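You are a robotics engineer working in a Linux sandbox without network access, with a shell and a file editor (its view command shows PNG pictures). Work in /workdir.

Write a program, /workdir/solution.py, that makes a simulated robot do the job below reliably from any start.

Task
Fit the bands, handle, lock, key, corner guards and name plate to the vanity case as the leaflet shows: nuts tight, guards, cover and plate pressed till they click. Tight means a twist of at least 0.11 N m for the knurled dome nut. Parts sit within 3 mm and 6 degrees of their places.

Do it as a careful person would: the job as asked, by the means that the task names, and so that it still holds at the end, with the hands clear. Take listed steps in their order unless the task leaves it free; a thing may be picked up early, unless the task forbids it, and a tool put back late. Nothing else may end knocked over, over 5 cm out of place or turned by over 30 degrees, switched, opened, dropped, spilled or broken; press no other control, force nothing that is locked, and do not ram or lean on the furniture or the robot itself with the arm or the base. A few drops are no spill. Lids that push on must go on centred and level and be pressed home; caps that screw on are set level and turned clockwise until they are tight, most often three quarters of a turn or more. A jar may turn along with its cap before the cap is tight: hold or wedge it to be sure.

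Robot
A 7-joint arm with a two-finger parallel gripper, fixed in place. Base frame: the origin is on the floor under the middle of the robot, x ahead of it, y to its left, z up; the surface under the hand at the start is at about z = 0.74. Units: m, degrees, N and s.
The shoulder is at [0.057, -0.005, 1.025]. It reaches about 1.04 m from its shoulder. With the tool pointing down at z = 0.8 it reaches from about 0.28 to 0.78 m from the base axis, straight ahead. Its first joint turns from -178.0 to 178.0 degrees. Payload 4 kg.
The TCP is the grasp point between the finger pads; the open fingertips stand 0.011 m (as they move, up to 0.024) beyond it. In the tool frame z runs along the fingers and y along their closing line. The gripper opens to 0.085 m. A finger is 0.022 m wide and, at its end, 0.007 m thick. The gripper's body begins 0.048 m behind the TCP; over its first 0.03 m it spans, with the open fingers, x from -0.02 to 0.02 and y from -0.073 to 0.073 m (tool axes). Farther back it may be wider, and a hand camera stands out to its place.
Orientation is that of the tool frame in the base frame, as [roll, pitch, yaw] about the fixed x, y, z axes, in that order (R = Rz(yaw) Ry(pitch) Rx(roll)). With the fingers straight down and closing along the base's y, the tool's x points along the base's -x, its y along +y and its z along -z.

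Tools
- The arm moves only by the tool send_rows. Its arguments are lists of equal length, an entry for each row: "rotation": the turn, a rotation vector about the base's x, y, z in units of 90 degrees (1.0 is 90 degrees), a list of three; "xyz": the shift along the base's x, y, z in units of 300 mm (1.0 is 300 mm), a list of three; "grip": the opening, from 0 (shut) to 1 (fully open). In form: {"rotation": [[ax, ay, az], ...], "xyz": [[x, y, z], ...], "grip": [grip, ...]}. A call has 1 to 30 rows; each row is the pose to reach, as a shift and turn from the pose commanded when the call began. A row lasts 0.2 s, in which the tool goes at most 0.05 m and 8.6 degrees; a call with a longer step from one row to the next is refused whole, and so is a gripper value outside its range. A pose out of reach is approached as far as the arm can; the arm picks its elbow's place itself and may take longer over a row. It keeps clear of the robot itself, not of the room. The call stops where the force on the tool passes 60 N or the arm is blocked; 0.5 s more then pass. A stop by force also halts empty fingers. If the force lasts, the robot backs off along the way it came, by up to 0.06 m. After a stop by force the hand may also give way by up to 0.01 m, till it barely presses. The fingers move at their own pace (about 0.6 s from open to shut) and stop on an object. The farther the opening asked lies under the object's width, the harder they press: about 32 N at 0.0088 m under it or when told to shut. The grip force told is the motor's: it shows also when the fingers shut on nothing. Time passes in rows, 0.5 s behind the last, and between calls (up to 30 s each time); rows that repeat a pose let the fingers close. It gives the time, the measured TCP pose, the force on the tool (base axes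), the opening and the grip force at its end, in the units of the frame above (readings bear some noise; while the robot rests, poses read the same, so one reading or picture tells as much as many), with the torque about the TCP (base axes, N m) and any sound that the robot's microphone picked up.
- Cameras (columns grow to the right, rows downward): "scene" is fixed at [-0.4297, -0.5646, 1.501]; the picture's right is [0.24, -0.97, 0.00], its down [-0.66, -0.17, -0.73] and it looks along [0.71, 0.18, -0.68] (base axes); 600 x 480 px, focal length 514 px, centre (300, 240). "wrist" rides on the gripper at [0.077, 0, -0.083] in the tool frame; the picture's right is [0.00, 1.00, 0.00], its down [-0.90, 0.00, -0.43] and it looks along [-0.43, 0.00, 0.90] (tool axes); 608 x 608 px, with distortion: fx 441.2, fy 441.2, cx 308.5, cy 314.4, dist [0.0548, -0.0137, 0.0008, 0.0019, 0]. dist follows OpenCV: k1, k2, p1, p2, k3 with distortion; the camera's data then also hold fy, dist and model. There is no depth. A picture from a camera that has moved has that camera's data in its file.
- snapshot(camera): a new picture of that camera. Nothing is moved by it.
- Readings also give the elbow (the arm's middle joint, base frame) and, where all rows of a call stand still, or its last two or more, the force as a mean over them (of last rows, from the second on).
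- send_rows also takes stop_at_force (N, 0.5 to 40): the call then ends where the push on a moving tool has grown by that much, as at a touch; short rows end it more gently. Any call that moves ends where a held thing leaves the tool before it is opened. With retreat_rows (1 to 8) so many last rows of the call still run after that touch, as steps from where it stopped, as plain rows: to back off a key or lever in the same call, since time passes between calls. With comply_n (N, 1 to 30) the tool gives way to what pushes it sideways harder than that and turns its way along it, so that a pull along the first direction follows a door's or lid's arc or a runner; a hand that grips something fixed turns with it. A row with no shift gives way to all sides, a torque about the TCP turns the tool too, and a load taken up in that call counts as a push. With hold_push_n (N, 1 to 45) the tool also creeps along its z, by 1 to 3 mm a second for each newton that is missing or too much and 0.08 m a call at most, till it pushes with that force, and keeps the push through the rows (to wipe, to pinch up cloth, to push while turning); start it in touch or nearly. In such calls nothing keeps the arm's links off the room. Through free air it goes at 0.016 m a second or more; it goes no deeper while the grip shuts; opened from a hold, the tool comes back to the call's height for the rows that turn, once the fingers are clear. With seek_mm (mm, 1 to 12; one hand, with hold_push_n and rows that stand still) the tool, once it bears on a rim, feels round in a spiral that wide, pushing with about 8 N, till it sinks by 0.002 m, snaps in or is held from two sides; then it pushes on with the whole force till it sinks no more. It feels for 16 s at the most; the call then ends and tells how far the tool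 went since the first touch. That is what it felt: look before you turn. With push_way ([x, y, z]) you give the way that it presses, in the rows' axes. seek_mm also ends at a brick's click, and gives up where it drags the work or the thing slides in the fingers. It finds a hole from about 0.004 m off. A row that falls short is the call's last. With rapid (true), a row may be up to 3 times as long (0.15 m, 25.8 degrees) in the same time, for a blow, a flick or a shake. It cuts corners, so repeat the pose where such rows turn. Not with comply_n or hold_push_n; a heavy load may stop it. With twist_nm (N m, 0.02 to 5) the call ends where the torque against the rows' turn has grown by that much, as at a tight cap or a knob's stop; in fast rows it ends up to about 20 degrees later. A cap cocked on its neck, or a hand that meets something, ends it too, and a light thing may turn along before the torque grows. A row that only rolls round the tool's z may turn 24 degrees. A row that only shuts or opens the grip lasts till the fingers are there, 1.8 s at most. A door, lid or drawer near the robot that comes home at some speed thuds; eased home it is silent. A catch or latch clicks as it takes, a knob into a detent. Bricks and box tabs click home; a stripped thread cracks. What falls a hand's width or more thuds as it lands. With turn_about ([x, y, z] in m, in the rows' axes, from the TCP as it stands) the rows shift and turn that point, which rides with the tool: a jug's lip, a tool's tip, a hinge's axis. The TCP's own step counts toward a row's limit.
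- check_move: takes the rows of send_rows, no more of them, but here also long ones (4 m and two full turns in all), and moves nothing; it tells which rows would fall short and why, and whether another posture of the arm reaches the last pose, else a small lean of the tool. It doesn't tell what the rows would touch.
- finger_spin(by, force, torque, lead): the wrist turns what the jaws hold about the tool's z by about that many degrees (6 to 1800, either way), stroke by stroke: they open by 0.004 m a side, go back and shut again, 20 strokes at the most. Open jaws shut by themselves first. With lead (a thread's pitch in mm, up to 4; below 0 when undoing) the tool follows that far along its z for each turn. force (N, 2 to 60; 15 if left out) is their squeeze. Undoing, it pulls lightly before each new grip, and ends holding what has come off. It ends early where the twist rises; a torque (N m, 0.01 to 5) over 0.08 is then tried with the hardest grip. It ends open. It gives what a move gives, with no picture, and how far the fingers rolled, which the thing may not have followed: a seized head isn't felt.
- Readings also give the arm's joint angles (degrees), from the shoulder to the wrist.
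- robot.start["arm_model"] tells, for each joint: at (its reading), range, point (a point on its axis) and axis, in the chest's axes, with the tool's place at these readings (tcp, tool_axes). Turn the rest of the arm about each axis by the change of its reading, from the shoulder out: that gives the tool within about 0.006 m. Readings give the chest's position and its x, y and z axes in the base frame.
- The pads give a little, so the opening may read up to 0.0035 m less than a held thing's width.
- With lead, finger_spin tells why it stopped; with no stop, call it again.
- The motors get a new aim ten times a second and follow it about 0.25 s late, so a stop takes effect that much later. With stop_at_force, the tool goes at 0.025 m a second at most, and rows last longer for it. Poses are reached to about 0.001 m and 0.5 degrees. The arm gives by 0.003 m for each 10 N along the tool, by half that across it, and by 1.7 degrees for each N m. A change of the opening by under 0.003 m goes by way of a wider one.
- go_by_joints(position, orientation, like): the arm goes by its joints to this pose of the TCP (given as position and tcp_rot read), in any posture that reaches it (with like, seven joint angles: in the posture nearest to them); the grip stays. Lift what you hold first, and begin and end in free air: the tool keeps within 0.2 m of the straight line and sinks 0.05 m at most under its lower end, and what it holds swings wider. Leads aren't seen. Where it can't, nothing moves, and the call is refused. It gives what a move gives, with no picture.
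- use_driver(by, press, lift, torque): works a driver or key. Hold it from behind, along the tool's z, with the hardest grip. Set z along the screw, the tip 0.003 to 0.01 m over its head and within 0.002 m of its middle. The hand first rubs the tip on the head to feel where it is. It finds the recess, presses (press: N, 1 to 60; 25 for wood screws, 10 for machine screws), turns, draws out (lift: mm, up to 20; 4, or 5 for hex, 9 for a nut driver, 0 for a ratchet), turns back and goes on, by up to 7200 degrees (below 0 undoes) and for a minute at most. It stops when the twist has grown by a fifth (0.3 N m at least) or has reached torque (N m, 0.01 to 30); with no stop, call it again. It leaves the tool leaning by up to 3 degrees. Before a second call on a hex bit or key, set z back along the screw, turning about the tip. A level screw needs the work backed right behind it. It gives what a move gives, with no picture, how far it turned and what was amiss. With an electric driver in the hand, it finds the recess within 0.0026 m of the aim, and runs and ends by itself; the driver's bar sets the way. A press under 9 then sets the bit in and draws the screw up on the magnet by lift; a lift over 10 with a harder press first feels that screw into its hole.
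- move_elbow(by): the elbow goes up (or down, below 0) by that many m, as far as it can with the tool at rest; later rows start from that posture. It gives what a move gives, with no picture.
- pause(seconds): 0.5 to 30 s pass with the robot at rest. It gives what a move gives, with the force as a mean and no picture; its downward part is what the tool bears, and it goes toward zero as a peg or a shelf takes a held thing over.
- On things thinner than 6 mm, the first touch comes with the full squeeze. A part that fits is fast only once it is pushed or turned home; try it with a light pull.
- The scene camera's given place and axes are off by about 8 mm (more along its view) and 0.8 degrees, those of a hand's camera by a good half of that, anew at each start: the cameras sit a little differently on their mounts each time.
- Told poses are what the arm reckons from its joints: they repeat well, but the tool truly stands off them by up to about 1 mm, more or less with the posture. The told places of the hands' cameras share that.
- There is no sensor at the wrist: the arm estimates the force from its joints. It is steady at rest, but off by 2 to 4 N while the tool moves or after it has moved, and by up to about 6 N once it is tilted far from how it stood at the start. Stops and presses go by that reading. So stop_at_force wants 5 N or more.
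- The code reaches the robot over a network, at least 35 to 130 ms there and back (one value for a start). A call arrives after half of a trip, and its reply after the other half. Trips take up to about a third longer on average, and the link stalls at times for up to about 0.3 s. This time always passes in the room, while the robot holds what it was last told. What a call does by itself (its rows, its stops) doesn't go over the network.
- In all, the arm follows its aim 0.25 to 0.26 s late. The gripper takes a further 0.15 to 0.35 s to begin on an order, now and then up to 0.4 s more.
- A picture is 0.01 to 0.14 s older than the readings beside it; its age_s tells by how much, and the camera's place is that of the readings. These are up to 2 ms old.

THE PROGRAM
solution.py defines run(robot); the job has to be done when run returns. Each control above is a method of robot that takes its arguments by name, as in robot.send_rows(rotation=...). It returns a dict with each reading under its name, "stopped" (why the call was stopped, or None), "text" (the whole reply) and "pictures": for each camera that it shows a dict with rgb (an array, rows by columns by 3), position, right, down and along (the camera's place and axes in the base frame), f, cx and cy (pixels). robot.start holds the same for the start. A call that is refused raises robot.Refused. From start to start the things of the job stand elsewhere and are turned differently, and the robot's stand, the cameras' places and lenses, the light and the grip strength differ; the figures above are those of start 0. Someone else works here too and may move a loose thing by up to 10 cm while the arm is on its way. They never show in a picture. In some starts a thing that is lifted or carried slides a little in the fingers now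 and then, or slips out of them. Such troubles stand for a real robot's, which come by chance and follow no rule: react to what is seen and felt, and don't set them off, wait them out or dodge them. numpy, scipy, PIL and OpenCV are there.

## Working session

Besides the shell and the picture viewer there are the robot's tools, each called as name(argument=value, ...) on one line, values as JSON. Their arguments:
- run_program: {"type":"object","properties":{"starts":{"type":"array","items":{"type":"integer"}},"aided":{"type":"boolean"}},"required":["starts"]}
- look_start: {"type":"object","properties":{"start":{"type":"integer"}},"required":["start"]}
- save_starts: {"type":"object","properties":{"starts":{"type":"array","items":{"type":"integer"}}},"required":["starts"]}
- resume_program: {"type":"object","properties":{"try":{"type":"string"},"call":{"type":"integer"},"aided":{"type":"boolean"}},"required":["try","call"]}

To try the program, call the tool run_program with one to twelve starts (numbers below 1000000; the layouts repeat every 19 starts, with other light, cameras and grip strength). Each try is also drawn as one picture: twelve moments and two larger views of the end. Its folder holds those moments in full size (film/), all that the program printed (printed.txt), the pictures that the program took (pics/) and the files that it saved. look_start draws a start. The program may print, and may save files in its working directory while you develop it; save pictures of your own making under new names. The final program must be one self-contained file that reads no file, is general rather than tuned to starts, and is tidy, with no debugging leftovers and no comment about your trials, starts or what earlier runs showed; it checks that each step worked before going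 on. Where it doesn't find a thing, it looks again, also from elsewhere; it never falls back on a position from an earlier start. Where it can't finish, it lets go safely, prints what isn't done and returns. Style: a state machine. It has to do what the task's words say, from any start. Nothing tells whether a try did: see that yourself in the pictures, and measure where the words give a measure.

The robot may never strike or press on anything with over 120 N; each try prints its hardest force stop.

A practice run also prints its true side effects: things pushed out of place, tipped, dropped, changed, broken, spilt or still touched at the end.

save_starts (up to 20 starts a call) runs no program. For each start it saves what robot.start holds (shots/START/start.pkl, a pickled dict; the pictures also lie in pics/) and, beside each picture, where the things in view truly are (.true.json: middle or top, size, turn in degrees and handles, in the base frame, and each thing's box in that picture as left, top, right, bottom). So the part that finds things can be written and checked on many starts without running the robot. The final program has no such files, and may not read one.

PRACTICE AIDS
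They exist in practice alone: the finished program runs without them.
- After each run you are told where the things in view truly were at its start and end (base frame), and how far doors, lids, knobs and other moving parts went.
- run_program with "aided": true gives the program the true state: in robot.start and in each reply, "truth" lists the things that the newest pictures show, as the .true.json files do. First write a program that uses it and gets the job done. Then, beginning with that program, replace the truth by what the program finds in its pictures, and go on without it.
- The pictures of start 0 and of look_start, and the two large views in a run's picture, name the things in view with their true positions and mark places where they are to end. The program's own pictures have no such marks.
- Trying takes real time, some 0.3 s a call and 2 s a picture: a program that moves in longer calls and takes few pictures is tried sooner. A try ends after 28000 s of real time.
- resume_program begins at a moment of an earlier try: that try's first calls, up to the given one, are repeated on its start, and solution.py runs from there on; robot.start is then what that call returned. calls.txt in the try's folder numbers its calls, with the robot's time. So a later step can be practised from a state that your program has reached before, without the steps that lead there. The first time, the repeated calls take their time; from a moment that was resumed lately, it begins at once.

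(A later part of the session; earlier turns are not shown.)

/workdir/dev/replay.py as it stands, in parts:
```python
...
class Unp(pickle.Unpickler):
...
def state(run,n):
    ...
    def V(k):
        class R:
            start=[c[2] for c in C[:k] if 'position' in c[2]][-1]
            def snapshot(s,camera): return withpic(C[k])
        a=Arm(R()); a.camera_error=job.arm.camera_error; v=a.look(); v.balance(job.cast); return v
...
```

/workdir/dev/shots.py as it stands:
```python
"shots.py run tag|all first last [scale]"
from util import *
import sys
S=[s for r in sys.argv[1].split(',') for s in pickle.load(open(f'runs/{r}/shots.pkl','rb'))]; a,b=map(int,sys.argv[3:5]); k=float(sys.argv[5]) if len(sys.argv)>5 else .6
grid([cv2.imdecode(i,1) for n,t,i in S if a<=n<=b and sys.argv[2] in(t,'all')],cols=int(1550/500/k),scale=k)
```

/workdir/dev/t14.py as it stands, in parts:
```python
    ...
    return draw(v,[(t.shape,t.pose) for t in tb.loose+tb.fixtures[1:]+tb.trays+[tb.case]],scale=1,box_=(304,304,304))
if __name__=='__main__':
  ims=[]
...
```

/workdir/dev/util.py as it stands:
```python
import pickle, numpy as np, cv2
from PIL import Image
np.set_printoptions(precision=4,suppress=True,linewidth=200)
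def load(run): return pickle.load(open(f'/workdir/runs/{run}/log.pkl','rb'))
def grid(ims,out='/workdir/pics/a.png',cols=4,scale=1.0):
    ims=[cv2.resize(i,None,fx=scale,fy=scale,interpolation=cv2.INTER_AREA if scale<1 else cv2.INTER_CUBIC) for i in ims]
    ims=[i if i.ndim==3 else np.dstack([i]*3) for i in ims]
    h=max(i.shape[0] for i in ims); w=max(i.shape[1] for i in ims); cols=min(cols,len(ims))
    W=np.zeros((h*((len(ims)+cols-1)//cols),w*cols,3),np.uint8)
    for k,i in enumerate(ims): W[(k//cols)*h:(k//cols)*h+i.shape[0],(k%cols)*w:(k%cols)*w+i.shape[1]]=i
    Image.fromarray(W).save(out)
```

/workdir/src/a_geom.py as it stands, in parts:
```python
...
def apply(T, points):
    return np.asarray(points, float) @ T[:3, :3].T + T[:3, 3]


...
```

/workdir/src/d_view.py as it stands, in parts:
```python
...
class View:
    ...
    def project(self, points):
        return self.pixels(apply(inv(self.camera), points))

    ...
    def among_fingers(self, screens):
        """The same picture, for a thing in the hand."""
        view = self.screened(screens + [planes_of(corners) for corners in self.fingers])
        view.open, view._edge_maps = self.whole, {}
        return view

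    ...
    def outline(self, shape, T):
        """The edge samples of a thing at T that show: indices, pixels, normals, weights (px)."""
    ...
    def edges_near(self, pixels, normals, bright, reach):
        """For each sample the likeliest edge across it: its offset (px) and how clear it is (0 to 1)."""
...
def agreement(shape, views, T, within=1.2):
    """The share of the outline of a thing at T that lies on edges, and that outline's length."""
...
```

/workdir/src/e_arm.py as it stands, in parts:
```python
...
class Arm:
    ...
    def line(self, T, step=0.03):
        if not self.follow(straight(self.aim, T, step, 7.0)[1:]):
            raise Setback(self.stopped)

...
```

View /workdir/runs/018_start0/film.png

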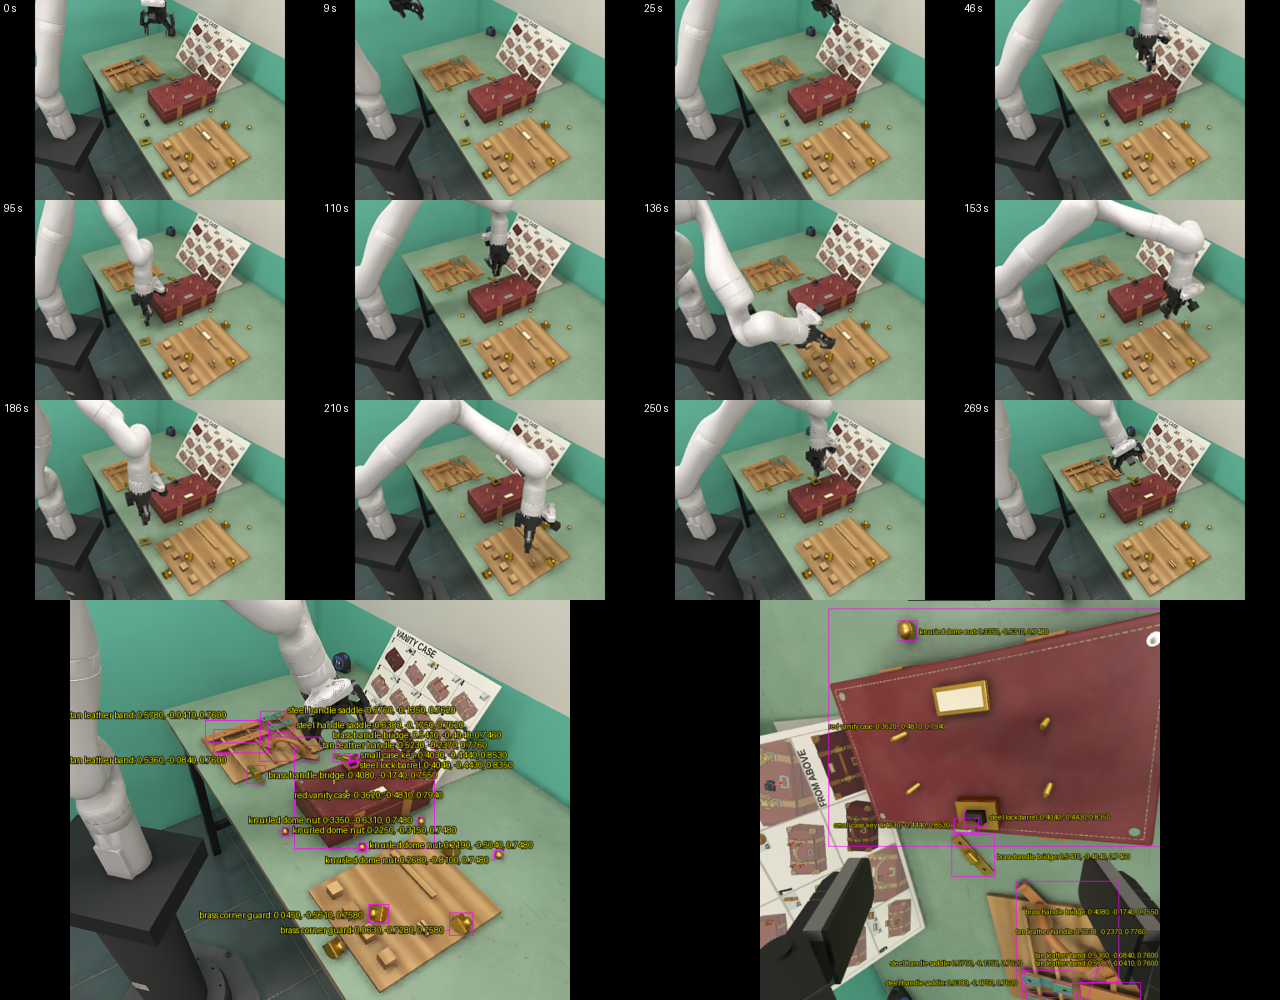

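```bash
cd /workdir && awk '$1>=79 && $1<=165' runs/018_start3/log.txt | cut -c1-210
```

```text
79 150s    . send_rows 6  w17.3 F [-1.2  0.  -0.4] Mz 0.040 z858.6 q -21,34,8,96,-6,50,6 
80 152s    . send_rows 1  w85.3 F [-1.1 -0.2 -0.7] Mz 0.010 z858.5 q -21,34,9,96,-6,50,6 
82 155s    . send_rows 8  w85.3 F [-1.3 -1.4 -0.1] Mz -0.020 z852.4 q -43,31,1,110,-40,39,6 
83 155s match name plate Fit(0.83 1404 [504.4 -224.3 758.4 y89.9 t0.3])
83 155s refine Fit(0.77 1403 [504.4 -224.3 758.4 y89.9 t0.3]) Fit(0.77 1405 [504.4 -224.2 758.4 y89.9 t0.0])
83 155s == PLAN name plate
83 155s grasp name plate 24 [0.0 0.0 24.8 y0.0 t180.0] 36.000 0.000 [0.00 54.00 0.00 | 0.0 0.0 0.0] [514.34 55.23 825.43 | 0.1 0.1 9.7]
83 155s == PICK name plate
84 157s    . send_rows 1  w36.4 F [-0.8 -1.2 -0.5] Mz 0.000 z852.3 q -43,31,1,110,-40,39,6 
85 158s    . send_rows 2  w36.7 F [-0.1 -0.3  0.1] Mz -0.020 z910.2 q -41,25,4,107,-35,47,0 
86 164s    . go_by_joints 0  w36.7 F [-0.6  0.9  0.1] Mz -0.010 z909.7 q -28,32,-2,87,1,59,115 
87 166s    . send_rows 4  w36.7 F [-1.1 -0.6  0.9] Mz 0.120 z818.1 q -28,40,-2,93,2,46,115 
88 166s refine Fit(0.80 2154 [504.5 -224.4 758.8 y89.8 t0.4]) Fit(0.80 2154 [504.5 -224.4 758.8 y89.9 t0.0])
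88 166s before grasp Fit(0.80 2154 [504.5 -224.4 758.8 y89.9 t0.0]) (0.915 745.693)
89 166s    . send_rows 1  w36.7 F [-0.6  0.8 -0.2] Mz 0.040 z801.9 q -27,41,-1,94,0,43,116 
90 168s    . send_rows 5 {'stop_at_force': 8} w36.7 F [-0.2  0.   0. ] Mz 0.210 z783.7 q -27,43,-1,95,1,41,116 
90 168s at grasp [0.23 0.11 -0.08 | 0.0 -0.0 -0.1]
91 169s    . send_rows 1  w24.1 F [-0.1  0.3 -0.3] Mz 0.200 z783.7 q -27,43,-1,95,1,41,116 
92 171s    . send_rows 7 {'stop_at_force': 8} w24.1 F [-1.5  0.2 -0.8] Mz 0.100 z813.7 q -27,40,-1,93,1,45,115 
92 171s == ALIGN name plate
93 172s    . send_rows 4  w24.1 F [-0.9 -0.2 -1.7] Mz -0.070 z910.5 q -28,32,-2,87,1,59,115 
94 175s    . go_by_joints 0  w24.1 F [-1.   0.1 -0.4] Mz 0.060 z1124.0 q -28,14,-1,75,0,90,116 
95 181s    . go_by_joints 0  w24.1 F [-1.1 -1.9  0.5] Mz 0.100 z910.5 q 7,28,1,96,0,56,3 
96 182s    . send_rows 1  w24.1 F [-0.7 -1.5 -0.6] Mz 0.140 z897.9 q 7,29,1,97,0,54,3 
97 182s held Fit(0.70 901 [514.15 55.40 872.74 | 0.0 -1.1 9.7]) [-0.17 -0.04 0.25 | -0.0 1.3 -0.1] alt 0.704 [-0.34 -0.03 0.50 | -0.0 1.1 -0.1]
97 182s case Fit(0.84 1087 [523.27 2.03 825.27 | -0.0 0.1 9.6]) [-0.16 0.06 -0.08 | -0.1 0.0 -0.1]
98 183s    . send_rows 2  w24.1 F [-0.2  0.9  0.4] Mz 0.080 z859.4 q 7,33,1,98,-1,49,3 
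99 183s held Fit(0.62 894 [514.12 55.43 834.17 | 0.3 -0.6 9.7]) [-0.36 0.01 0.09 | -0.0 0.6 -0.0] alt 0.733 [-2.68 0.06 0.78 | -0.1 4.2 -0.2]
99 183s SLID name plate
99 183s case Fit(0.73 628 [522.93 1.62 827.69 | 0.1 0.1 9.6]) [-0.41 -0.35 2.42 | 0.1 0.0 -0.0]
100 185s    . send_rows 1  w24.1 F [-0.2 -0.4  0.3] Mz -0.080 z861.7 q 7,35,1,93,0,56,3 
101 185s held Fit(0.72 855 [513.20 54.91 835.90 | 0.0 0.2 9.4]) [-0.18 0.01 0.25 | -0.0 -0.2 -0.0] alt 0.717 [-0.29 0.02 0.39 | -0.0 -0.3 -0.0]
101 185s case Fit(0.77 635 [523.04 1.69 827.33 | 0.1 0.1 9.6]) [0.12 0.05 -0.37 | -0.0 0.0 -0.0]
101 185s == INSERT name plate
102 186s    . send_rows 1  w24.1 F [ 0.3 -0.4  0.1] Mz -0.020 z858.9 q 7,36,1,93,-1,56,3 
103 188s    . send_rows 5 {'stop_at_force': 6} w24.1 F [-0.6  0.3  1.2] Mz 0.060 z853.0 q 7,36,1,93,-1,55,3 in row 5: the force on the tool changed by as much as was aske
103 188s lowered name plate [0.42 0.01 -0.25 | -0.1 -0.3 -0.1] 0 stopped in row 5: th
104 188s held Fit(0.70 766 [514.46 55.02 827.14 | 0.0 -0.1 9.4]) [0.01 0.01 0.03 | 0.0 -0.0 0.0] alt 0.680 [2.53 -0.03 -0.54 | 0.1 -4.5 0.4]
104 188s seated [0.42 0.00 -0.28 | -0.1 -0.3 -0.1]
104 188s == PRESS name plate
105 190s    . send_rows 4 {'hold_push_n': 10, 'push_way': [0, 0, -1]} w24.1 F [-2.6 -0.1  8.3] Mz 0.070 z851.9 q 7,36,1,93,-1,55,3 
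106 190s    . send_rows 1  w24.1 F [-0.5  0.9  3.6] Mz 0.070 z852.0 q 7,36,1,93,-1,55,3 
106 190s PUSHED 10 -1.264 0
107 192s    . send_rows 4 {'hold_push_n': 18, 'push_way': [0, 0, -1]} w24.1 F [-4.3  0.8 17.8] Mz 0.080 z851.8 q 7,36,1,93,-1,55,3 
108 192s    . send_rows 1  w24.1 F [-2.   1.1  8.8] Mz 0.060 z851.8 q 7,36,1,93,-1,55,3 
108 192s PUSHED 18 -1.463 0
109 194s    . send_rows 1  w29.2 F [-1.5  0.9 -0.3] Mz 0.050 z851.9 q 7,36,1,93,-1,55,3 
110 195s    . send_rows 3  w29.2 F [-0.2 -0.8  0.2] Mz 0.000 z882.5 q 7,34,1,91,-1,59,3 
111 196s    . send_rows 1  w10.1 F [-0.2 -0.3  0.7] Mz 0.030 z881.9 q 7,34,1,90,-1,60,3 
112 199s    . send_rows 8 {'stop_at_force': 6} w10.1 F [-0.6 -0.1 -0.2] Mz -0.050 z858.0 q 7,36,1,92,-1,56,3 in row 8: the force on the tool changed by as much as was aske
113 200s    . send_rows 4 {'hold_push_n': 15, 'push_way': [0, 0, -1]} w10.1 F [-4.3  0.  14.7] Mz -0.040 z857.2 q 7,36,1,92,-1,56,3 
114 201s    . send_rows 1  w10.1 F [-0.6  0.1  6.9] Mz -0.030 z857.4 q 7,36,1,92,-1,56,3 
114 201s PRESSED 15 [0.98 -0.50 -5.71 | 0.1 -0.1 0.0] 0
115 202s    . send_rows 4 {'hold_push_n': 25, 'push_way': [0, 0, -1]} w10.4 F [-5.8  0.1 26.1] Mz 0.040 z857.0 q 7,36,1,92,0,55,3 
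116 203s    . send_rows 1  w10.1 F [-1.5  0.6 11.3] Mz 0.000 z857.4 q 7,36,1,92,0,56,3 
116 203s PRESSED 25 [1.68 -0.49 -5.77 | -0.1 -0.0 -0.1] 0
117 204s    . send_rows 4 {'hold_push_n': 35, 'push_way': [0, 0, -1]} w10.8 F [-7.  -0.5 35.3] Mz 0.000 z856.9 q 7,36,1,92,0,55,3 
118 205s    . send_rows 1  w10.1 F [-1.2  0.8 14.8] Mz -0.020 z857.4 q 7,36,1,92,0,56,3 
118 205s PRESSED 35 [2.27 -0.39 -5.83 | -0.1 0.2 -0.1] 0
119 206s    . send_rows 3  w10.1 F [-0.8  0.2  0.2] Mz 0.040 z874.4 q 7,35,1,91,0,59,3 
119 206s SETBACK PRESS name plate the name plate has not clicked
119 206s == RECOVER name plate
120 208s    . send_rows 1  w36.0 F [-0.5  0.  -0.1] Mz 0.040 z874.3 q 7,35,1,91,-1,59,3 
121 209s    . send_rows 4  w36.0 F [-0.5  0.6 -0.9] Mz 0.060 z914.4 q 7,32,1,87,0,66,3 
121 209s == CHOOSE name plate
121 209s == INSPECT name plate
122 210s    . send_rows 2  w36.0 F [-0.7  0.4  1. ] Mz -0.050 z925.9 q 7,24,1,98,0,57,0 
123 212s    . send_rows 1  w85.3 F [-1.2  0.6  1.2] Mz -0.050 z925.7 q 7,24,1,98,0,57,0 
125 214s    . send_rows 8  w85.3 F [-1.8  0.9 -0.5] Mz -0.180 z919.7 q -12,20,1,113,-34,46,0 
126 214s match name plate Fit(0.85 1273 [518.22 55.72 827.43 | -0.6 3.5 9.0])
126 214s refine Fit(0.79 1273 [518.22 55.71 827.41 | -0.7 3.4 9.0]) Fit(0.73 1389 [518.29 55.75 827.46 | -0.0 0.0 8.5])
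126 214s == PLAN name plate
126 214s grasp name plate 24 [0.0 0.0 24.8 y0.0 t180.0] 36.000 0.008 [0.00 54.00 0.00 | 0.0 0.0 0.0] [514.08 54.94 827.42 | 0.1 0.1 9.6]
126 214s == PICK name plate
127 216s    . send_rows 1  w36.4 F [-1.8  0.5 -0.6] Mz -0.170 z919.7 q -12,20,1,113,-34,46,0 
128 218s    . send_rows 8  w36.4 F [-1.   0.8 -0.5] Mz 0.130 z886.9 q 8,32,2,92,0,58,2 
129 218s refine Fit(0.75 1957 [518.60 55.68 827.56 | -0.5 3.6 8.8]) Fit(0.70 2122 [518.31 55.68 827.46 | 0.0 0.0 8.8])
129 218s before grasp Fit(0.75 1957 [518.60 55.68 827.56 | -0.5 3.6 8.8]) (0.829 676.226)
130 219s    . send_rows 1  w36.4 F [-0.7 -0.2  0.7] Mz 0.060 z870.3 q 8,34,2,94,-1,55,2 
131 220s    . send_rows 5 {'stop_at_force': 8} w36.4 F [-0.4  0.2  0.4] Mz 0.070 z852.2 q 8,35,2,95,-1,52,2 
131 220s at grasp [0.16 0.24 0.13 | 0.0 0.1 -0.0]
132 222s    . send_rows 1  w24.1 F [-0.7  0.1  0.5] Mz 0.090 z852.5 q 8,35,2,95,-1,52,2 
133 224s    . send_rows 7 {'stop_at_force': 8} w24.1 F [-0.5  0.1 -0.1] Mz -0.090 z882.3 q 8,32,2,93,0,57,2 
133 224s == ALIGN name plate
134 224s    . send_rows 1  w15.8 F [-0.6  0.1  0.6] Mz 0.020 z900.6 q 8,28,1,96,0,54,3 
135 224s SETBACK ALIGN name plate the name plate is not in the fingers
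135 224s == RECOVER name plate
135 224s == ALIGN name plate
136 224s SETBACK ALIGN name plate the name plate is not in the fingers
136 224s == RECOVER name plate
136 224s == ALIGN name plate
137 224s SETBACK ALIGN name plate the name plate is not in the fingers
137 224s == RECOVER name plate
137 224s == SET_ASIDE name plate
138 225s    . send_rows 1  w14.4 F [-0.7 -0.4 -0.2] Mz 0.120 z900.4 q 8,29,1,96,0,54,3 in row 1: the held thing left the tool; the commanded pose is 
138 225s SETBACK SET_ASIDE name plate the part has slipped out of the fingers
138 225s == RECOVER name plate
138 225s == CHOOSE name plate
138 225s == SEARCH name plate
139 227s    . send_rows 6  w14.4 F [-0.7  0.2 -1.1] Mz -0.010 z1055.0 q 24,18,4,83,11,76,-15 
140 229s    . send_rows 1  w85.3 F [-0.3  0.  -0.6] Mz 0.040 z1055.1 q 24,18,4,83,11,76,-15 
142 231s    . send_rows 8  w85.3 F [-1.5  1.1  0.8] Mz -0.090 z1054.2 q 8,8,13,97,-10,64,-30 
144 235s    . send_rows 15  w85.3 F [-0.7  0.2  0.2] Mz 0.040 z1020.1 q 26,-10,-8,131,38,37,-4 
145 235s stock 
145 235s == CHOOSE name plate
145 235s == INSPECT name plate
146 239s    . send_rows 8  w85.3 F [-0.7  0.6 -0.6] Mz 0.100 z923.2 q 16,22,-2,104,17,52,-22 
148 242s    . send_rows 8  w85.3 F [ 0.  -0.4 -0.4] Mz -0.050 z924.5 q 3,16,0,113,-9,38,-35 
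149 242s match name plate Fit(0.87 1303 [516.37 59.11 827.88 | -5.2 1.2 -0.5])
149 242s refine Fit(0.83 1303 [516.37 59.09 827.89 | -5.3 1.3 -0.5]) Fit(0.72 1452 [516.44 59.64 827.74 | -0.0 0.0 -0.2])
149 242s == PLAN name plate
149 242s grasp name plate 24 [0.0 0.0 26.1 y0.0 t180.0] 36.000 0.444 [0.00 54.00 0.00 | 0.0 0.0 0.0] [514.08 54.94 827.42 | 0.1 0.1 9.6]
149 242s == PICK name plate
150 244s    . send_rows 1  w36.4 F [ 0.1 -0.1 -0.5] Mz -0.050 z924.3 q 3,16,0,113,-9,38,-35 
151 246s    . send_rows 6  w36.4 F [-0.4 -0.6  0.3] Mz -0.020 z889.0 q 9,31,-2,94,8,56,-16 
152 246s refine Fit(0.82 1985 [516.37 58.98 827.80 | -5.9 1.9 -0.4]) Fit(0.73 2248 [516.44 59.62 827.73 | -0.0 0.0 -0.3])
152 246s before grasp Fit(0.82 1985 [516.37 58.98 827.80 | -5.9 1.9 -0.4]) (0.883 691.398)
153 247s    . send_rows 1  w36.4 F [-0.6  0.3  0.2] Mz -0.030 z871.1 q 9,33,-2,95,8,54,-17 
154 248s    . send_rows 5 {'stop_at_force': 8} w36.4 F [-0.2 -0.2  0.9] Mz 0.040 z853.8 q 9,35,-2,96,8,51,-17 
154 248s at grasp [-0.16 -0.25 -0.07 | -0.0 0.1 0.1]
155 250s    . send_rows 1  w24.1 F [-0.5 -0.2  1. ] Mz -0.010 z853.7 q 9,35,-2,96,8,51,-17 
156 252s    . send_rows 7 {'stop_at_force': 8} w24.1 F [-1.1 -0.7  0.4] Mz 0.000 z884.0 q 9,32,-2,94,8,56,-16 
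156 252s == ALIGN name plate
157 253s    . send_rows 2  w24.1 F [-1.   1.1 -0.2] Mz -0.010 z901.8 q 1,29,-8,96,4,54,-1 
158 253s held Fit(0.73 901 [513.93 54.78 875.57 | 0.2 -0.4 9.8]) [0.35 -0.01 0.15 | -0.1 0.7 -0.1] alt 0.729 [0.31 -0.01 0.22 | -0.1 0.6 -0.1]
158 253s case Fit(0.87 1145 [523.14 1.94 825.67 | 0.0 0.1 9.6]) [0.14 0.22 -1.66 | -0.1 -0.0 0.1]
159 254s    . send_rows 2  w24.1 F [-0.2  0.6  0.3] Mz 0.060 z861.2 q 1,32,-7,99,5,49,-2 
160 254s held Fit(0.70 903 [513.90 55.57 835.02 | -0.2 0.1 9.6]) [0.12 -0.00 -0.05 | -0.1 -0.1 0.0] alt 0.699 [0.01 0.00 0.10 | -0.1 -0.2 0.0]
160 254s case Fit(0.83 607 [523.29 2.09 825.52 | 0.0 0.1 9.5]) [0.18 0.12 -0.15 | 0.0 0.0 -0.1]
160 254s == INSERT name plate
161 256s    . send_rows 1  w24.1 F [-0.7  0.2  0.7] Mz 0.060 z857.6 q 1,33,-7,99,5,48,-2 
162 257s    . send_rows 5 {'stop_at_force': 6} w24.1 F [-0.2 -0.1  0.1] Mz 0.130 z851.5 q 1,33,-7,99,5,47,-2 in row 5: the force on the tool changed by as much as was aske heard=snap
162 257s lowered name plate [0.18 -0.19 -0.21 | -0.1 -0.1 0.1] 1 stopped in row 5: th
162 257s == PRESS name plate
163 259s    . send_rows 1  w29.2 F [-0.6 -0.2  0.2] Mz 0.080 z851.5 q 1,33,-7,99,5,47,-2 
164 260s    . send_rows 3  w29.2 F [-0.2  0.2  0.2] Mz -0.100 z886.8 q 1,30,-7,97,4,52,-1 
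164 260s == VERIFY name plate
165 260s case Fit(0.64 1190 [523.25 1.90 825.21 | -0.1 0.1 9.7]) [-0.08 -0.18 -0.31 | -0.1 0.0 0.1]
165 260s fitted name plate Fit(0.80 665 [514.12 55.08 824.74 | 0.0 -0.3 9.7]) [-0.07 -0.04 -0.39 | 0.1 -0.5 0.0]
165 260s == CHOOSE lock cover
165 260s == INSPECT lock cover
```

```bash
cd /workdir && ./py dev/shots.py 018_start3 all 80 165 0.5
```

```text
(no output)
```

View /workdir/pics/a.png

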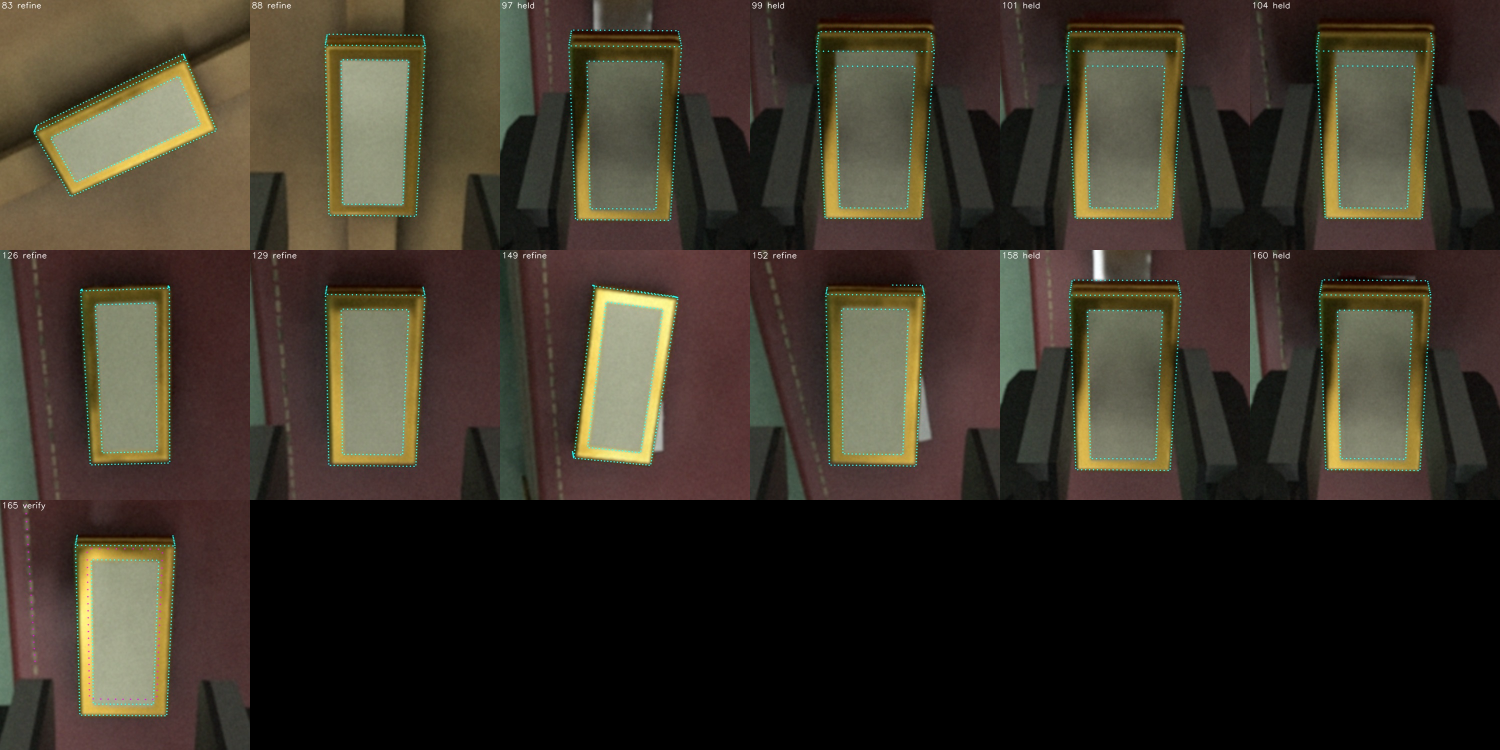

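```bash
cd /workdir && for s in 0 6 3; do grep -E "match|<key|<name|held|before" runs/018_start$s/log.txt | cut -c1-200; echo; done; ./py dev/shots.py 018_start0,018_start6 all 55 185 0.3
```

```text
   <key 0.61 [33.7 -657.7 748.3 y-135.3 t1.7]> 
   <name plate 0.73 [162.5 -624.3 767.0 y43.6 t170.6]> 
38 92s match lock barrel Fit(0.80 1160 [184.6 -349.4 740.6 y36.7 t0.6])
41 95s before grasp Fit(0.74 1714 [184.6 -349.3 740.3 y37.0 t0.0]) (0.775 555.483)
49 110s held Fit(0.80 467 [402.7 -442.6 878.6 y133.0 t0.3]) [-0.13 -0.25 0.88 | -0.1 -0.2 -0.1] alt 0.812 [-0.69 -0.23 1.68 | -0.0 0.2 -0.1]
51 111s held Fit(0.77 463 [403.6 -443.4 840.5 y133.1 t0.1]) [-0.15 -0.06 0.27 | 0.1 0.4 -0.1] alt 0.772 [-0.40 -0.01 0.63 | 0.0 0.6 -0.1]
54 115s held Fit(0.81 280 [403.6 -443.0 824.6 y133.1 t0.5]) [-0.01 0.00 0.07 | -0.0 0.4 0.0] alt 0.813 [-2.51 0.52 3.16 | 0.0 -1.9 0.0]
62 127s match name plate Fit(0.34 1306 [162.9 -623.3 756.7 y44.9 t2.5])
   <key 0.61 [33.7 -657.7 748.3 y-135.3 t1.7]> 
   <name plate 0.86 [162.6 -622.9 757.8 y45.1 t0.1]> 
72 141s match name plate Fit(0.83 1423 [162.8 -623.0 758.7 y45.3 t0.8])
77 154s before grasp Fit(0.78 2149 [163.0 -623.1 758.3 y45.2 t0.0]) (0.899 726.719)
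83 163s held Fit(0.73 884 [324.2 -519.1 872.2 y133.4 t1.3]) [0.47 -0.01 0.49 | 0.3 1.1 -0.3] alt 0.738 [0.25 0.02 0.86 | 0.3 0.8 -0.2]
85 164s held Fit(0.68 885 [323.1 -519.1 833.5 y132.8 t0.3]) [0.03 0.01 0.08 | 0.2 -0.2 0.1] alt 0.718 [-1.24 0.06 0.75 | 0.1 1.3 -0.0]
95 178s match lock cover Fit(0.86 1231 [82.3 -372.4 739.3 y122.7 t0.2])
100 188s before grasp Fit(0.85 1887 [82.4 -372.4 739.1 y122.7 t0.0]) (0.947 657.317)
107 198s held Fit(0.84 813 [403.3 -443.3 891.0 y133.2 t0.6]) [-0.27 0.11 0.21 | 0.0 -0.7 -0.2] alt 0.839 [-0.26 0.10 0.20 | 0.0 -0.7 -0.2]
109 199s held Fit(0.83 814 [403.4 -443.3 851.5 y133.1 t0.6]) [0.02 0.02 0.12 | -0.0 -0.5 0.0] alt 0.828 [0.05 0.01 0.08 | -0.0 -0.4 0.0]
119 214s match key Fit(0.26 453 [34.5 -656.7 748.8 y45.0 t2.2])
   <key 0.74 [34.3 -657.1 748.7 y-134.2 t1.6]> 
129 227s match key Fit(0.63 427 [32.7 -657.4 747.4 y-137.4 t3.3])
134 238s before grasp Fit(0.71 680 [34.8 -657.9 748.1 y-134.7 t0.0]) (0.805 258.373)
140 247s held Fit(0.60 172 [405.4 -444.4 890.6 y-46.8 t3.8]) [0.29 -0.31 0.01 | -0.0 3.5 -0.0] alt 0.629 [-0.12 -0.41 -2.84 | -0.1 1.0 0.0]
142 248s held Fit(0.64 140 [401.6 -440.8 851.9 y-46.9 t4.4]) [-0.57 0.06 -0.01 | -0.1 -4.4 -0.0] alt 0.671 [3.51 -0.08 2.65 | 0.3 -1.2 -0.0]
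144 250s held Fit(0.73 140 [403.2 -442.5 851.6 y-46.9 t0.8]) [0.27 0.08 0.03 | -0.4 -0.6 -0.0] alt 0.692 [4.55 -0.15 2.08 | 0.4 -2.6 0.1]
147 254s held Fit(0.66 89 [404.3 -442.6 834.2 y-46.9 t0.2]) [-0.05 -0.05 0.00 | -0.0 -0.1 -0.0] alt 0.681 [0.25 -0.04 0.05 | -0.1 -13.9 0.1]

   <key 0.60 [629.1 369.6 743.0 y135.0 t7.3]> 
   <name plate 0.79 [231.9 -550.1 756.5 y44.9 t5.4]> 
38 96s match lock barrel Fit(0.71 1181 [260.0 -472.7 749.3 y81.0 t0.2])
43 108s before grasp Fit(0.71 1691 [260.0 -473.0 748.3 y81.0 t0.0]) (0.803 516.319)
51 120s held Fit(0.66 522 [302.9 -283.3 880.1 y89.3 t0.9]) [0.66 0.07 -0.45 | -0.1 -0.8 -0.1] alt 0.666 [1.02 0.11 -0.98 | -0.1 -0.8 -0.1]
53 122s held Fit(0.66 523 [303.7 -281.8 841.5 y89.3 t0.1]) [0.06 -0.09 -0.13 | 0.1 0.0 -0.0] alt 0.666 [0.11 -0.08 -0.21 | 0.1 0.0 -0.0]
56 126s held Fit(0.70 351 [303.5 -282.4 825.6 y89.4 t0.3]) [0.32 0.08 -0.40 | -0.0 -0.1 -0.1] alt 0.715 [0.42 0.07 -0.77 | 0.1 3.8 0.0]
64 135s match name plate Fit(0.83 1350 [233.7 -551.5 757.9 y45.4 t7.2])
69 147s before grasp Fit(0.74 2125 [233.2 -551.0 757.1 y45.1 t0.0]) (0.888 715.316)
78 167s held Fit(0.74 842 [413.4 -283.1 871.2 y-90.5 t2.9]) [-0.27 0.06 1.37 | -0.0 2.9 0.1] alt 0.805 [0.38 0.03 1.82 | 0.0 0.4 -0.0]
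80 168s held Fit(0.80 856 [413.6 -284.2 833.4 y-90.5 t0.4]) [-0.04 -0.00 0.02 | 0.0 0.0 0.1] alt 0.799 [-0.05 -0.01 0.05 | 0.0 0.0 0.1]
93 186s match lock cover Fit(0.90 1211 [-19.0 -612.0 739.4 y45.5 t1.7])
96 190s before grasp Fit(0.85 1852 [-19.3 -612.3 739.2 y45.5 t0.0]) (0.916 641.838)
103 201s held Fit(0.83 793 [303.8 -282.1 890.2 y89.9 t1.7]) [-0.67 -0.05 0.67 | -0.2 -1.7 -0.4] alt 0.827 [-0.75 -0.05 0.79 | -0.1 -1.8 -0.4]
105 202s held Fit(0.84 793 [303.3 -281.9 852.2 y89.7 t0.5]) [0.01 0.01 -0.02 | -0.1 0.0 -0.1] alt 0.841 [0.06 0.01 -0.09 | -0.1 0.1 -0.2]
117 220s match key Fit(0.25 526 [635.7 367.8 748.1 y130.4 t15.9])
   <key 0.64 [103.8 -584.3 750.0 y-134.9 t1.9]> 
149 266s match key Fit(0.34 424 [106.0 -584.6 748.3 y37.6 t4.0])
   <key 0.76 [105.2 -585.2 748.5 y-135.4 t0.8]> 
159 279s match key Fit(0.68 469 [105.2 -584.8 748.3 y44.9 t2.7])
162 283s before grasp Fit(0.77 733 [105.3 -584.6 748.2 y44.9 t3.0]) (0.828 253.021)
168 292s held Fit(0.76 135 [302.9 -281.1 891.5 y89.3 t1.0]) [-0.38 0.26 -0.03 | -0.2 -0.9 0.0] alt 0.764 [-0.22 0.27 -0.27 | -0.2 -1.0 0.0]
170 294s held Fit(0.86 133 [303.1 -282.4 852.6 y89.6 t1.7]) [-0.26 -0.04 -0.02 | -0.0 1.4 0.0] alt 0.756 [1.60 0.16 -3.07 | 0.1 1.1 0.0]
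173 298s held Fit(0.80 82 [303.1 -282.6 834.5 y89.5 t0.4]) [0.11 0.00 0.00 | 0.0 -0.1 0.0] alt 0.819 [0.08 -0.00 0.02 | 0.0 -5.8 0.0]

   <key 0.69 [436.3 -338.7 749.3 y-89.5 t3.0]> 
   <name plate 0.86 [504.0 -224.7 758.5 y90.1 t0.8]> 
   <key 0.69 [436.3 -338.7 749.3 y-89.5 t3.0]> 
   <name plate 0.86 [504.0 -224.7 758.5 y90.1 t0.8]> 
60 125s match lock barrel Fit(0.74 1122 [382.0 -329.4 749.9 y81.9 t0.8])
63 129s before grasp Fit(0.68 1611 [381.5 -329.5 749.4 y82.4 t0.0]) (0.709 536.616)
70 140s held Fit(0.52 520 [531.8 -53.2 880.4 y-170.2 t2.2]) [-0.32 -0.08 0.20 | 0.2 -1.8 -0.1] alt 0.522 [-0.80 -0.07 0.77 | 0.2 -1.9 -0.1]
72 142s held Fit(0.47 523 [534.2 -52.9 842.1 y-170.2 t0.8]) [0.54 0.08 -0.58 | 0.0 0.7 0.0] alt 0.481 [1.11 0.03 -1.32 | 0.1 1.1 -0.0]
75 145s held Fit(0.45 434 [533.6 -53.5 825.9 y-170.2 t0.1]) [0.12 0.03 -0.13 | 0.0 0.1 -0.0] alt 0.518 [-0.20 0.07 0.22 | -0.0 -0.2 -0.0]
83 155s match name plate Fit(0.83 1404 [504.4 -224.3 758.4 y89.9 t0.3])
88 166s before grasp Fit(0.80 2154 [504.5 -224.4 758.8 y89.9 t0.0]) (0.915 745.693)
97 182s held Fit(0.70 901 [514.15 55.40 872.74 | 0.0 -1.1 9.7]) [-0.17 -0.04 0.25 | -0.0 1.3 -0.1] alt 0.704 [-0.34 -0.03 0.50 | -0.0 1.1 -0.1]
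99 183s held Fit(0.62 894 [514.12 55.43 834.17 | 0.3 -0.6 9.7]) [-0.36 0.01 0.09 | -0.0 0.6 -0.0] alt 0.733 [-2.68 0.06 0.78 | -0.1 4.2 -0.2]
101 185s held Fit(0.72 855 [513.20 54.91 835.90 | 0.0 0.2 9.4]) [-0.18 0.01 0.25 | -0.0 -0.2 -0.0] alt 0.717 [-0.29 0.02 0.39 | -0.0 -0.3 -0.0]
104 188s held Fit(0.70 766 [514.46 55.02 827.14 | 0.0 -0.1 9.4]) [0.01 0.01 0.03 | 0.0 -0.0 0.0] alt 0.680 [2.53 -0.03 -0.54 | 0.1 -4.5 0.4]
126 214s match name plate Fit(0.85 1273 [518.22 55.72 827.43 | -0.6 3.5 9.0])
129 218s before grasp Fit(0.75 1957 [518.60 55.68 827.56 | -0.5 3.6 8.8]) (0.829 676.226)
138 225s    . send_rows 1  w14.4 F [-0.7 -0.4 -0.2] Mz 0.120 z900.4 q 8,29,1,96,0,54,3 in row 1: the held thing left the tool; the commanded pose is 
   <key 0.69 [436.3 -338.7 749.3 y-89.5 t3.0]> 
   <name plate 0.86 [516.0 59.0 828.3 y179.5 t6.2]> 
149 242s match name plate Fit(0.87 1303 [516.37 59.11 827.88 | -5.2 1.2 -0.5])
152 246s before grasp Fit(0.82 1985 [516.37 58.98 827.80 | -5.9 1.9 -0.4]) (0.883 691.398)
158 253s held Fit(0.73 901 [513.93 54.78 875.57 | 0.2 -0.4 9.8]) [0.35 -0.01 0.15 | -0.1 0.7 -0.1] alt 0.729 [0.31 -0.01 0.22 | -0.1 0.6 -0.1]
160 254s held Fit(0.70 903 [513.90 55.57 835.02 | -0.2 0.1 9.6]) [0.12 -0.00 -0.05 | -0.1 -0.1 0.0] alt 0.699 [0.01 0.00 0.10 | -0.1 -0.2 0.0]
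172 269s match lock cover Fit(0.85 1196 [373.3 -138.7 749.5 y-0.0 t33.4])
177 279s before grasp Fit(0.77 1832 [373.1 -138.8 749.0 y0.0 t33.1]) (0.845 637.453)
185 290s held Fit(0.80 789 [533.20 -53.28 891.34 | 0.1 0.6 9.7]) [0.08 -0.04 0.11 | -0.2 -0.2 0.2] alt 0.804 [0.06 -0.04 0.13 | -0.2 -0.2 0.2]
187 292s held Fit(0.82 789 [532.83 -53.65 852.40 | 0.0 0.2 9.8]) [-0.05 0.00 0.06 | -0.0 -0.0 0.0] alt 0.824 [-0.07 0.00 0.09 | -0.0 -0.0 0.0]
197 306s match key Fit(0.57 470 [436.4 -339.5 749.3 y-90.4 t3.9])
200 310s before grasp Fit(0.68 672 [437.0 -339.5 748.7 y-90.1 t2.6]) (0.780 267.135)
206 319s held Fit(0.63 193 [531.73 -52.87 890.74 | -0.1 1.0 9.5]) [-0.70 -0.13 0.00 | -0.2 -1.0 0.1] alt 0.632 [1.22 -0.19 -1.84 | -0.3 -2.6 0.1]
208 321s held Fit(0.75 213 [533.09 -53.27 852.66 | -0.2 1.1 9.5]) [0.60 -0.01 -0.02 | -0.2 -0.8 0.0] alt 0.763 [1.87 -0.06 -1.84 | -0.3 -1.2 0.0]
213 342s held Fit(0.67 144 [531.88 -52.42 833.42 | -0.2 1.3 9.4]) [-0.51 0.04 -0.07 | -0.1 -1.4 0.1] alt 0.693 [0.71 -0.01 -1.78 | -0.1 -2.5 0.1]
```

View /workdir/pics/a.png

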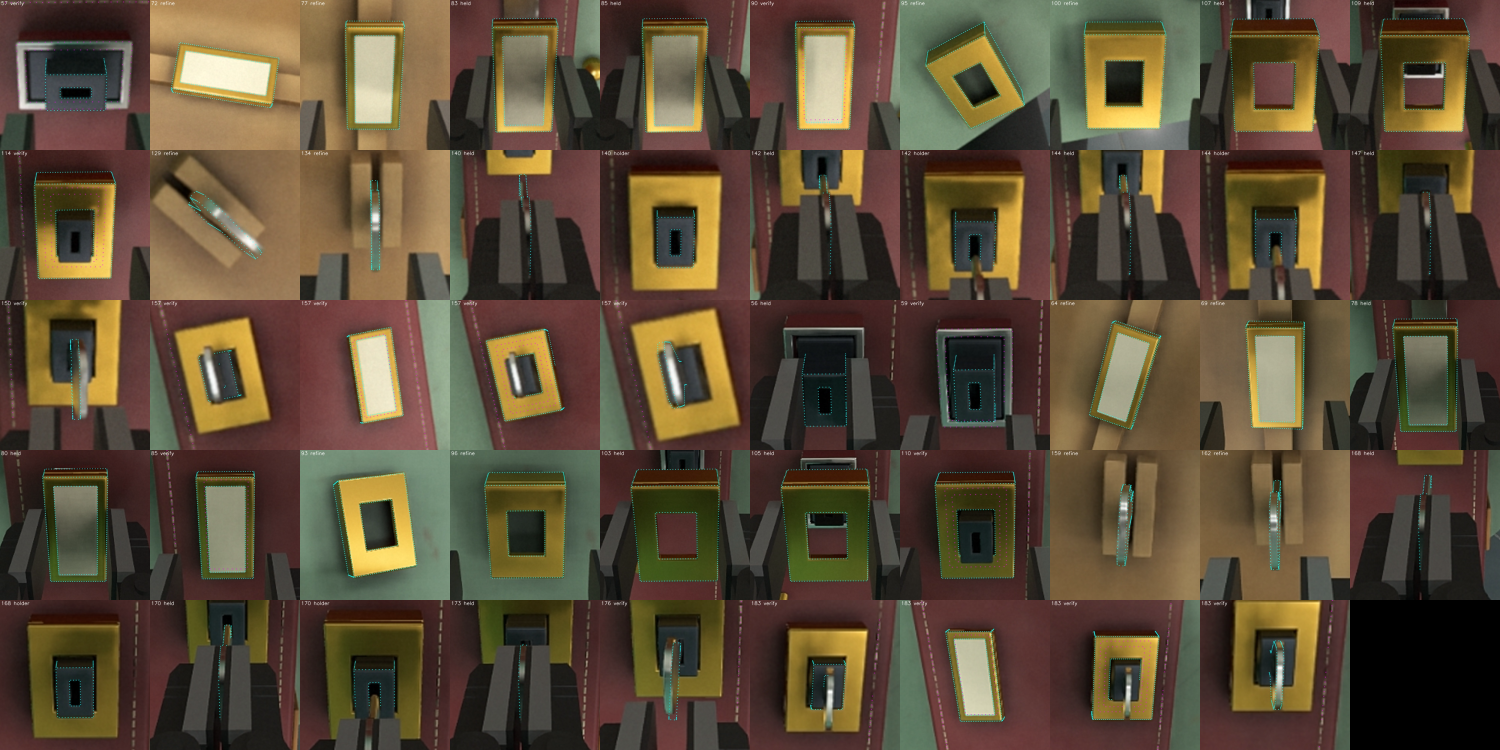

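```bash
cd /workdir && cat dev/lib.py dev/util.py; cat > dev/t16.py <<'E'
from replay import *
from util import grid
def quality(view, shape, T, size=700):
    seen,pixels,normals,weight=view.outline(shape,T)
    off,clear=view.edges_near(pixels,normals,shape.bright[seen],3)
    px=view.project(apply(T,shape.corners)).clip(0,608); c=(px.min(0)+px.max(0))/2; r=np.ptp(px,axis=0).max()/2+15
    k=size/2/r; M=np.array([[k,0,size/2-c[0]*k],[0,k,size/2-c[1]*k]]); im=cv2.warpAffine(view.rgb,M,(size,size),flags=cv2.INTER_CUBIC)
    im=np.uint8(255*(im/255.)**0.7)
    for p,n,o,cl in zip(pixels,normals,off,clear):
        a=p@M[:,:2].T+M[:,2]; b=(p+n*o)@M[:,:2].T+M[:,2]; q=cl*np.exp(-.5*(o/1.2)**2)
        col=(int(255*(1-q)),int(255*q),255 if cl<.4 else 0)
        cv2.circle(im,(int(a[0]*16),int(a[1]*16)),24,col,-1,cv2.LINE_AA,4)
        if cl>.2: cv2.line(im,(int(a[0]*16),int(a[1]*16)),(int(b[0]*16),int(b[1]*16)),col,1,cv2.LINE_AA,4)
    return im
if __name__=='__main__':
    ims=[]
    for run,n in (('018_start3',160),('018_start0',85),('018_start6',80),('018_start3',72),('018_start0',51),('018_start0',109)):
        job=state(run,n); v=job.V(n).among_fingers([]); T=v.tool@job.held
        print(job.at,agreement(job.part.shape,[v],T)); ims.append(quality(v,job.part.shape,T,520))
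    grid(ims,cols=3,scale=1)
E
./py dev/t16.py
```

```text
import glob,os
from util import *
for f in sorted(glob.glob('/workdir/src/*.py'))+['/workdir/dev/hooks.py']: exec(compile(open(f).read(),f,'exec'))
def draw(view,items,scale=4,pad=12,size=None,match=False,box_=None):
    "items: list of (shape,T)"
    outs=[view.outline(s,T) for s,T in items]
    px=np.vstack([o[1] for o in outs]+[view.project(apply(items[0][1],items[0][0].middle))[None]])
    lo=px.min(0)-pad; hi=px.max(0)+pad; c=(lo+hi)/2; r=(hi-lo).max()/2
    if box_: c=np.array(box_[:2],float); r=box_[2]
    if size: scale=size/(2*r)
    n=int(round(2*r*scale)); M=np.array([[scale,0,n/2-c[0]*scale],[0,scale,n/2-c[1]*scale]])
    im=cv2.warpAffine(view.rgb,M,(n,n),flags=cv2.INTER_CUBIC)
    cols=[(0,255,255),(255,0,255),(0,0,255),(255,255,255)]
    for k,((s,T),(seen,p,nr,w)) in enumerate(zip(items,outs)):
        for q in p@M[:,:2].T+M[:,2]: cv2.circle(im,(int(q[0]*16),int(q[1]*16)),14,cols[k%4],-1,cv2.LINE_AA,4)
    return im
def ps(T):
    return '[%.1f %.1f %.1f] yaw %.1f tilt %.1f'%(*(T[:3,3]*1000),heading(T[:3,0]),lean(T[:3,2]))
def label(im,t):
    im=im.copy(); cv2.putText(im,t,(3,14),cv2.FONT_HERSHEY_SIMPLEX,0.45,(0,0,0),3,cv2.LINE_AA); cv2.putText(im,t,(3,14),cv2.FONT_HERSHEY_SIMPLEX,0.45,(255,255,255),1,cv2.LINE_AA); return im
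def tune(make,par,obs,free=None,rounds=4,sig=leeway(.5,.5,.1,.1),reach=3,psig=leeway(5,5,10,10)):
    "obs: list of [views,T]; joint fit of shape parameters, poses and small per-view offsets"
    from scipy.spatial import cKDTree
    par=dict(par); free=list(free or par); nv=sum(len(o[0]) for o in obs); n=len(free)+6*len(obs)+6*nv
    dv=np.zeros((nv,6)); dp=np.zeros((len(obs),6))
    for it in range(rounds):
        sh=make(**par); alts=[make(**{**par,k:par[k]+0.2}) for k in free]; J=[];r=[];W=[]; iv=0
        for io,(views,T0) in enumerate(obs):
            A=shift(*T0[:3,3])
            for v in views:
                f=lambda d: A@nudge(dv[iv]+dp[io]+d)@inv(A)@T0
                T=f(np.zeros(6)); seen,p,nr,w=v.outline(sh,T)
                if len(seen)>3:
                    off,cl=v.edges_near(p,nr,sh.bright[seen],reach if it<rounds-2 else 2); Jv=np.zeros((len(p),n))
                    for k,a in enumerate(alts):
                        s2,p2,n2,_=v.outline(a,T); dd,j=cKDTree(np.c_[a.point[s2],np.abs(unit(a.along[s2]))*0.003]).query(np.c_[sh.point[seen],np.abs(unit(sh.along[seen]))*0.003])
                        dot=np.sum(n2[j]*nr,1); Jv[:,k]=np.where((abs(dot)>0.95)&(dd<sh.spacing*.8),np.sum((p2[j]-p)*n2[j],1)*np.sign(dot)/0.2,0)
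                    Jp=np.transpose([np.sum((v.project(apply(f(d),sh.point[seen]))-p)*nr,1)/1e-5 for d in np.eye(6)*1e-5])
                    o=len(free)+6*io; Jv[:,o:o+6]=Jp; o=len(free)+6*len(obs)+6*iv; Jv[:,o:o+6]=Jp
                    J.append(Jv); r.append(off); W.append(w*cl*.5)
                iv+=1
        J=np.vstack(J); r=np.concatenate(r); W=np.concatenate(W)
        P=1/np.r_[np.ones(len(free))*1.0,np.tile(psig,len(obs)),np.tile(sig,nv)]**2; cur=np.r_[np.zeros(len(free)),dp.ravel(),dv.ravel()]; x=np.zeros(n)
        for sc in (2,1.2,.8,.7):
            w=W/(1+((r-J@x)/sc)**2)**1.5; H=J.T@(J*w[:,None])+np.diag(P); x=np.linalg.solve(H,J.T@(w*r)-P*cur)
        for k,f_ in enumerate(free): par[f_]+=x[k]
        dp+=x[len(free):len(free)+6*len(obs)].reshape(-1,6); dv+=x[len(free)+6*len(obs):].reshape(-1,6)
    sd=np.sqrt(np.diag(np.linalg.inv(H)))
    print(', '.join('%s=%.2f(%.2f)'%(k,par[k],sd[i]) for i,k in enumerate(free)),'| med res %.2f'%np.median(abs(r-J@x)))
    out=[];iv=0
    for io,(views,T0) in enumerate(obs):
        A=shift(*T0[:3,3])
        for v in views: out.append((v,A@nudge(dv[iv]+dp[io])@inv(A)@T0)); iv+=1
    return par,out
def reading_pose(r): return pose(Rotation.from_euler('xyz',r['tcp_rot'],degrees=True).as_matrix(),r['position'])
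def cam_pose(p): return pose(Rotation.from_matrix(np.c_[p['right'],p['down'],p['along']]).as_matrix(),p['position'])
import inspect
def defaults(f): return {k:v.default for k,v in inspect.signature(f).parameters.items()}
import pickle, numpy as np, cv2
from PIL import Image
np.set_printoptions(precision=4,suppress=True,linewidth=200)
def load(run): return pickle.load(open(f'/workdir/runs/{run}/log.pkl','rb'))
def grid(ims,out='/workdir/pics/a.png',cols=4,scale=1.0):
    ims=[cv2.resize(i,None,fx=scale,fy=scale,interpolation=cv2.INTER_AREA if scale<1 else cv2.INTER_CUBIC) for i in ims]
    ims=[i if i.ndim==3 else np.dstack([i]*3) for i in ims]
    h=max(i.shape[0] for i in ims); w=max(i.shape[1] for i in ims); cols=min(cols,len(ims))
    W=np.zeros((h*((len(ims)+cols-1)//cols),w*cols,3),np.uint8)
    for k,i in enumerate(ims): W[(k//cols)*h:(k//cols)*h+i.shape[0],(k%cols)*w:(k%cols)*w+i.shape[1]]=i
    Image.fromarray(W).save(out)
(160, 'INSERT') (np.float64(0.6980491762578904), np.float64(903.1708963502624))
(85, 'INSERT') (np.float64(0.6816571799670545), np.float64(885.2514566995098))
(80, 'INSERT') (np.float64(0.7988436496330799), np.float64(856.9196154270435))
(72, 'INSERT') (np.float64(0.47444728995225893), np.float64(523.6233918812472))
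(51, 'INSERT') (np.float64(0.7664541804114094), np.float64(463.4715054549838))
(109, 'INSERT') (np.float64(0.8273443565619929), np.float64(814.8027758465546))
```

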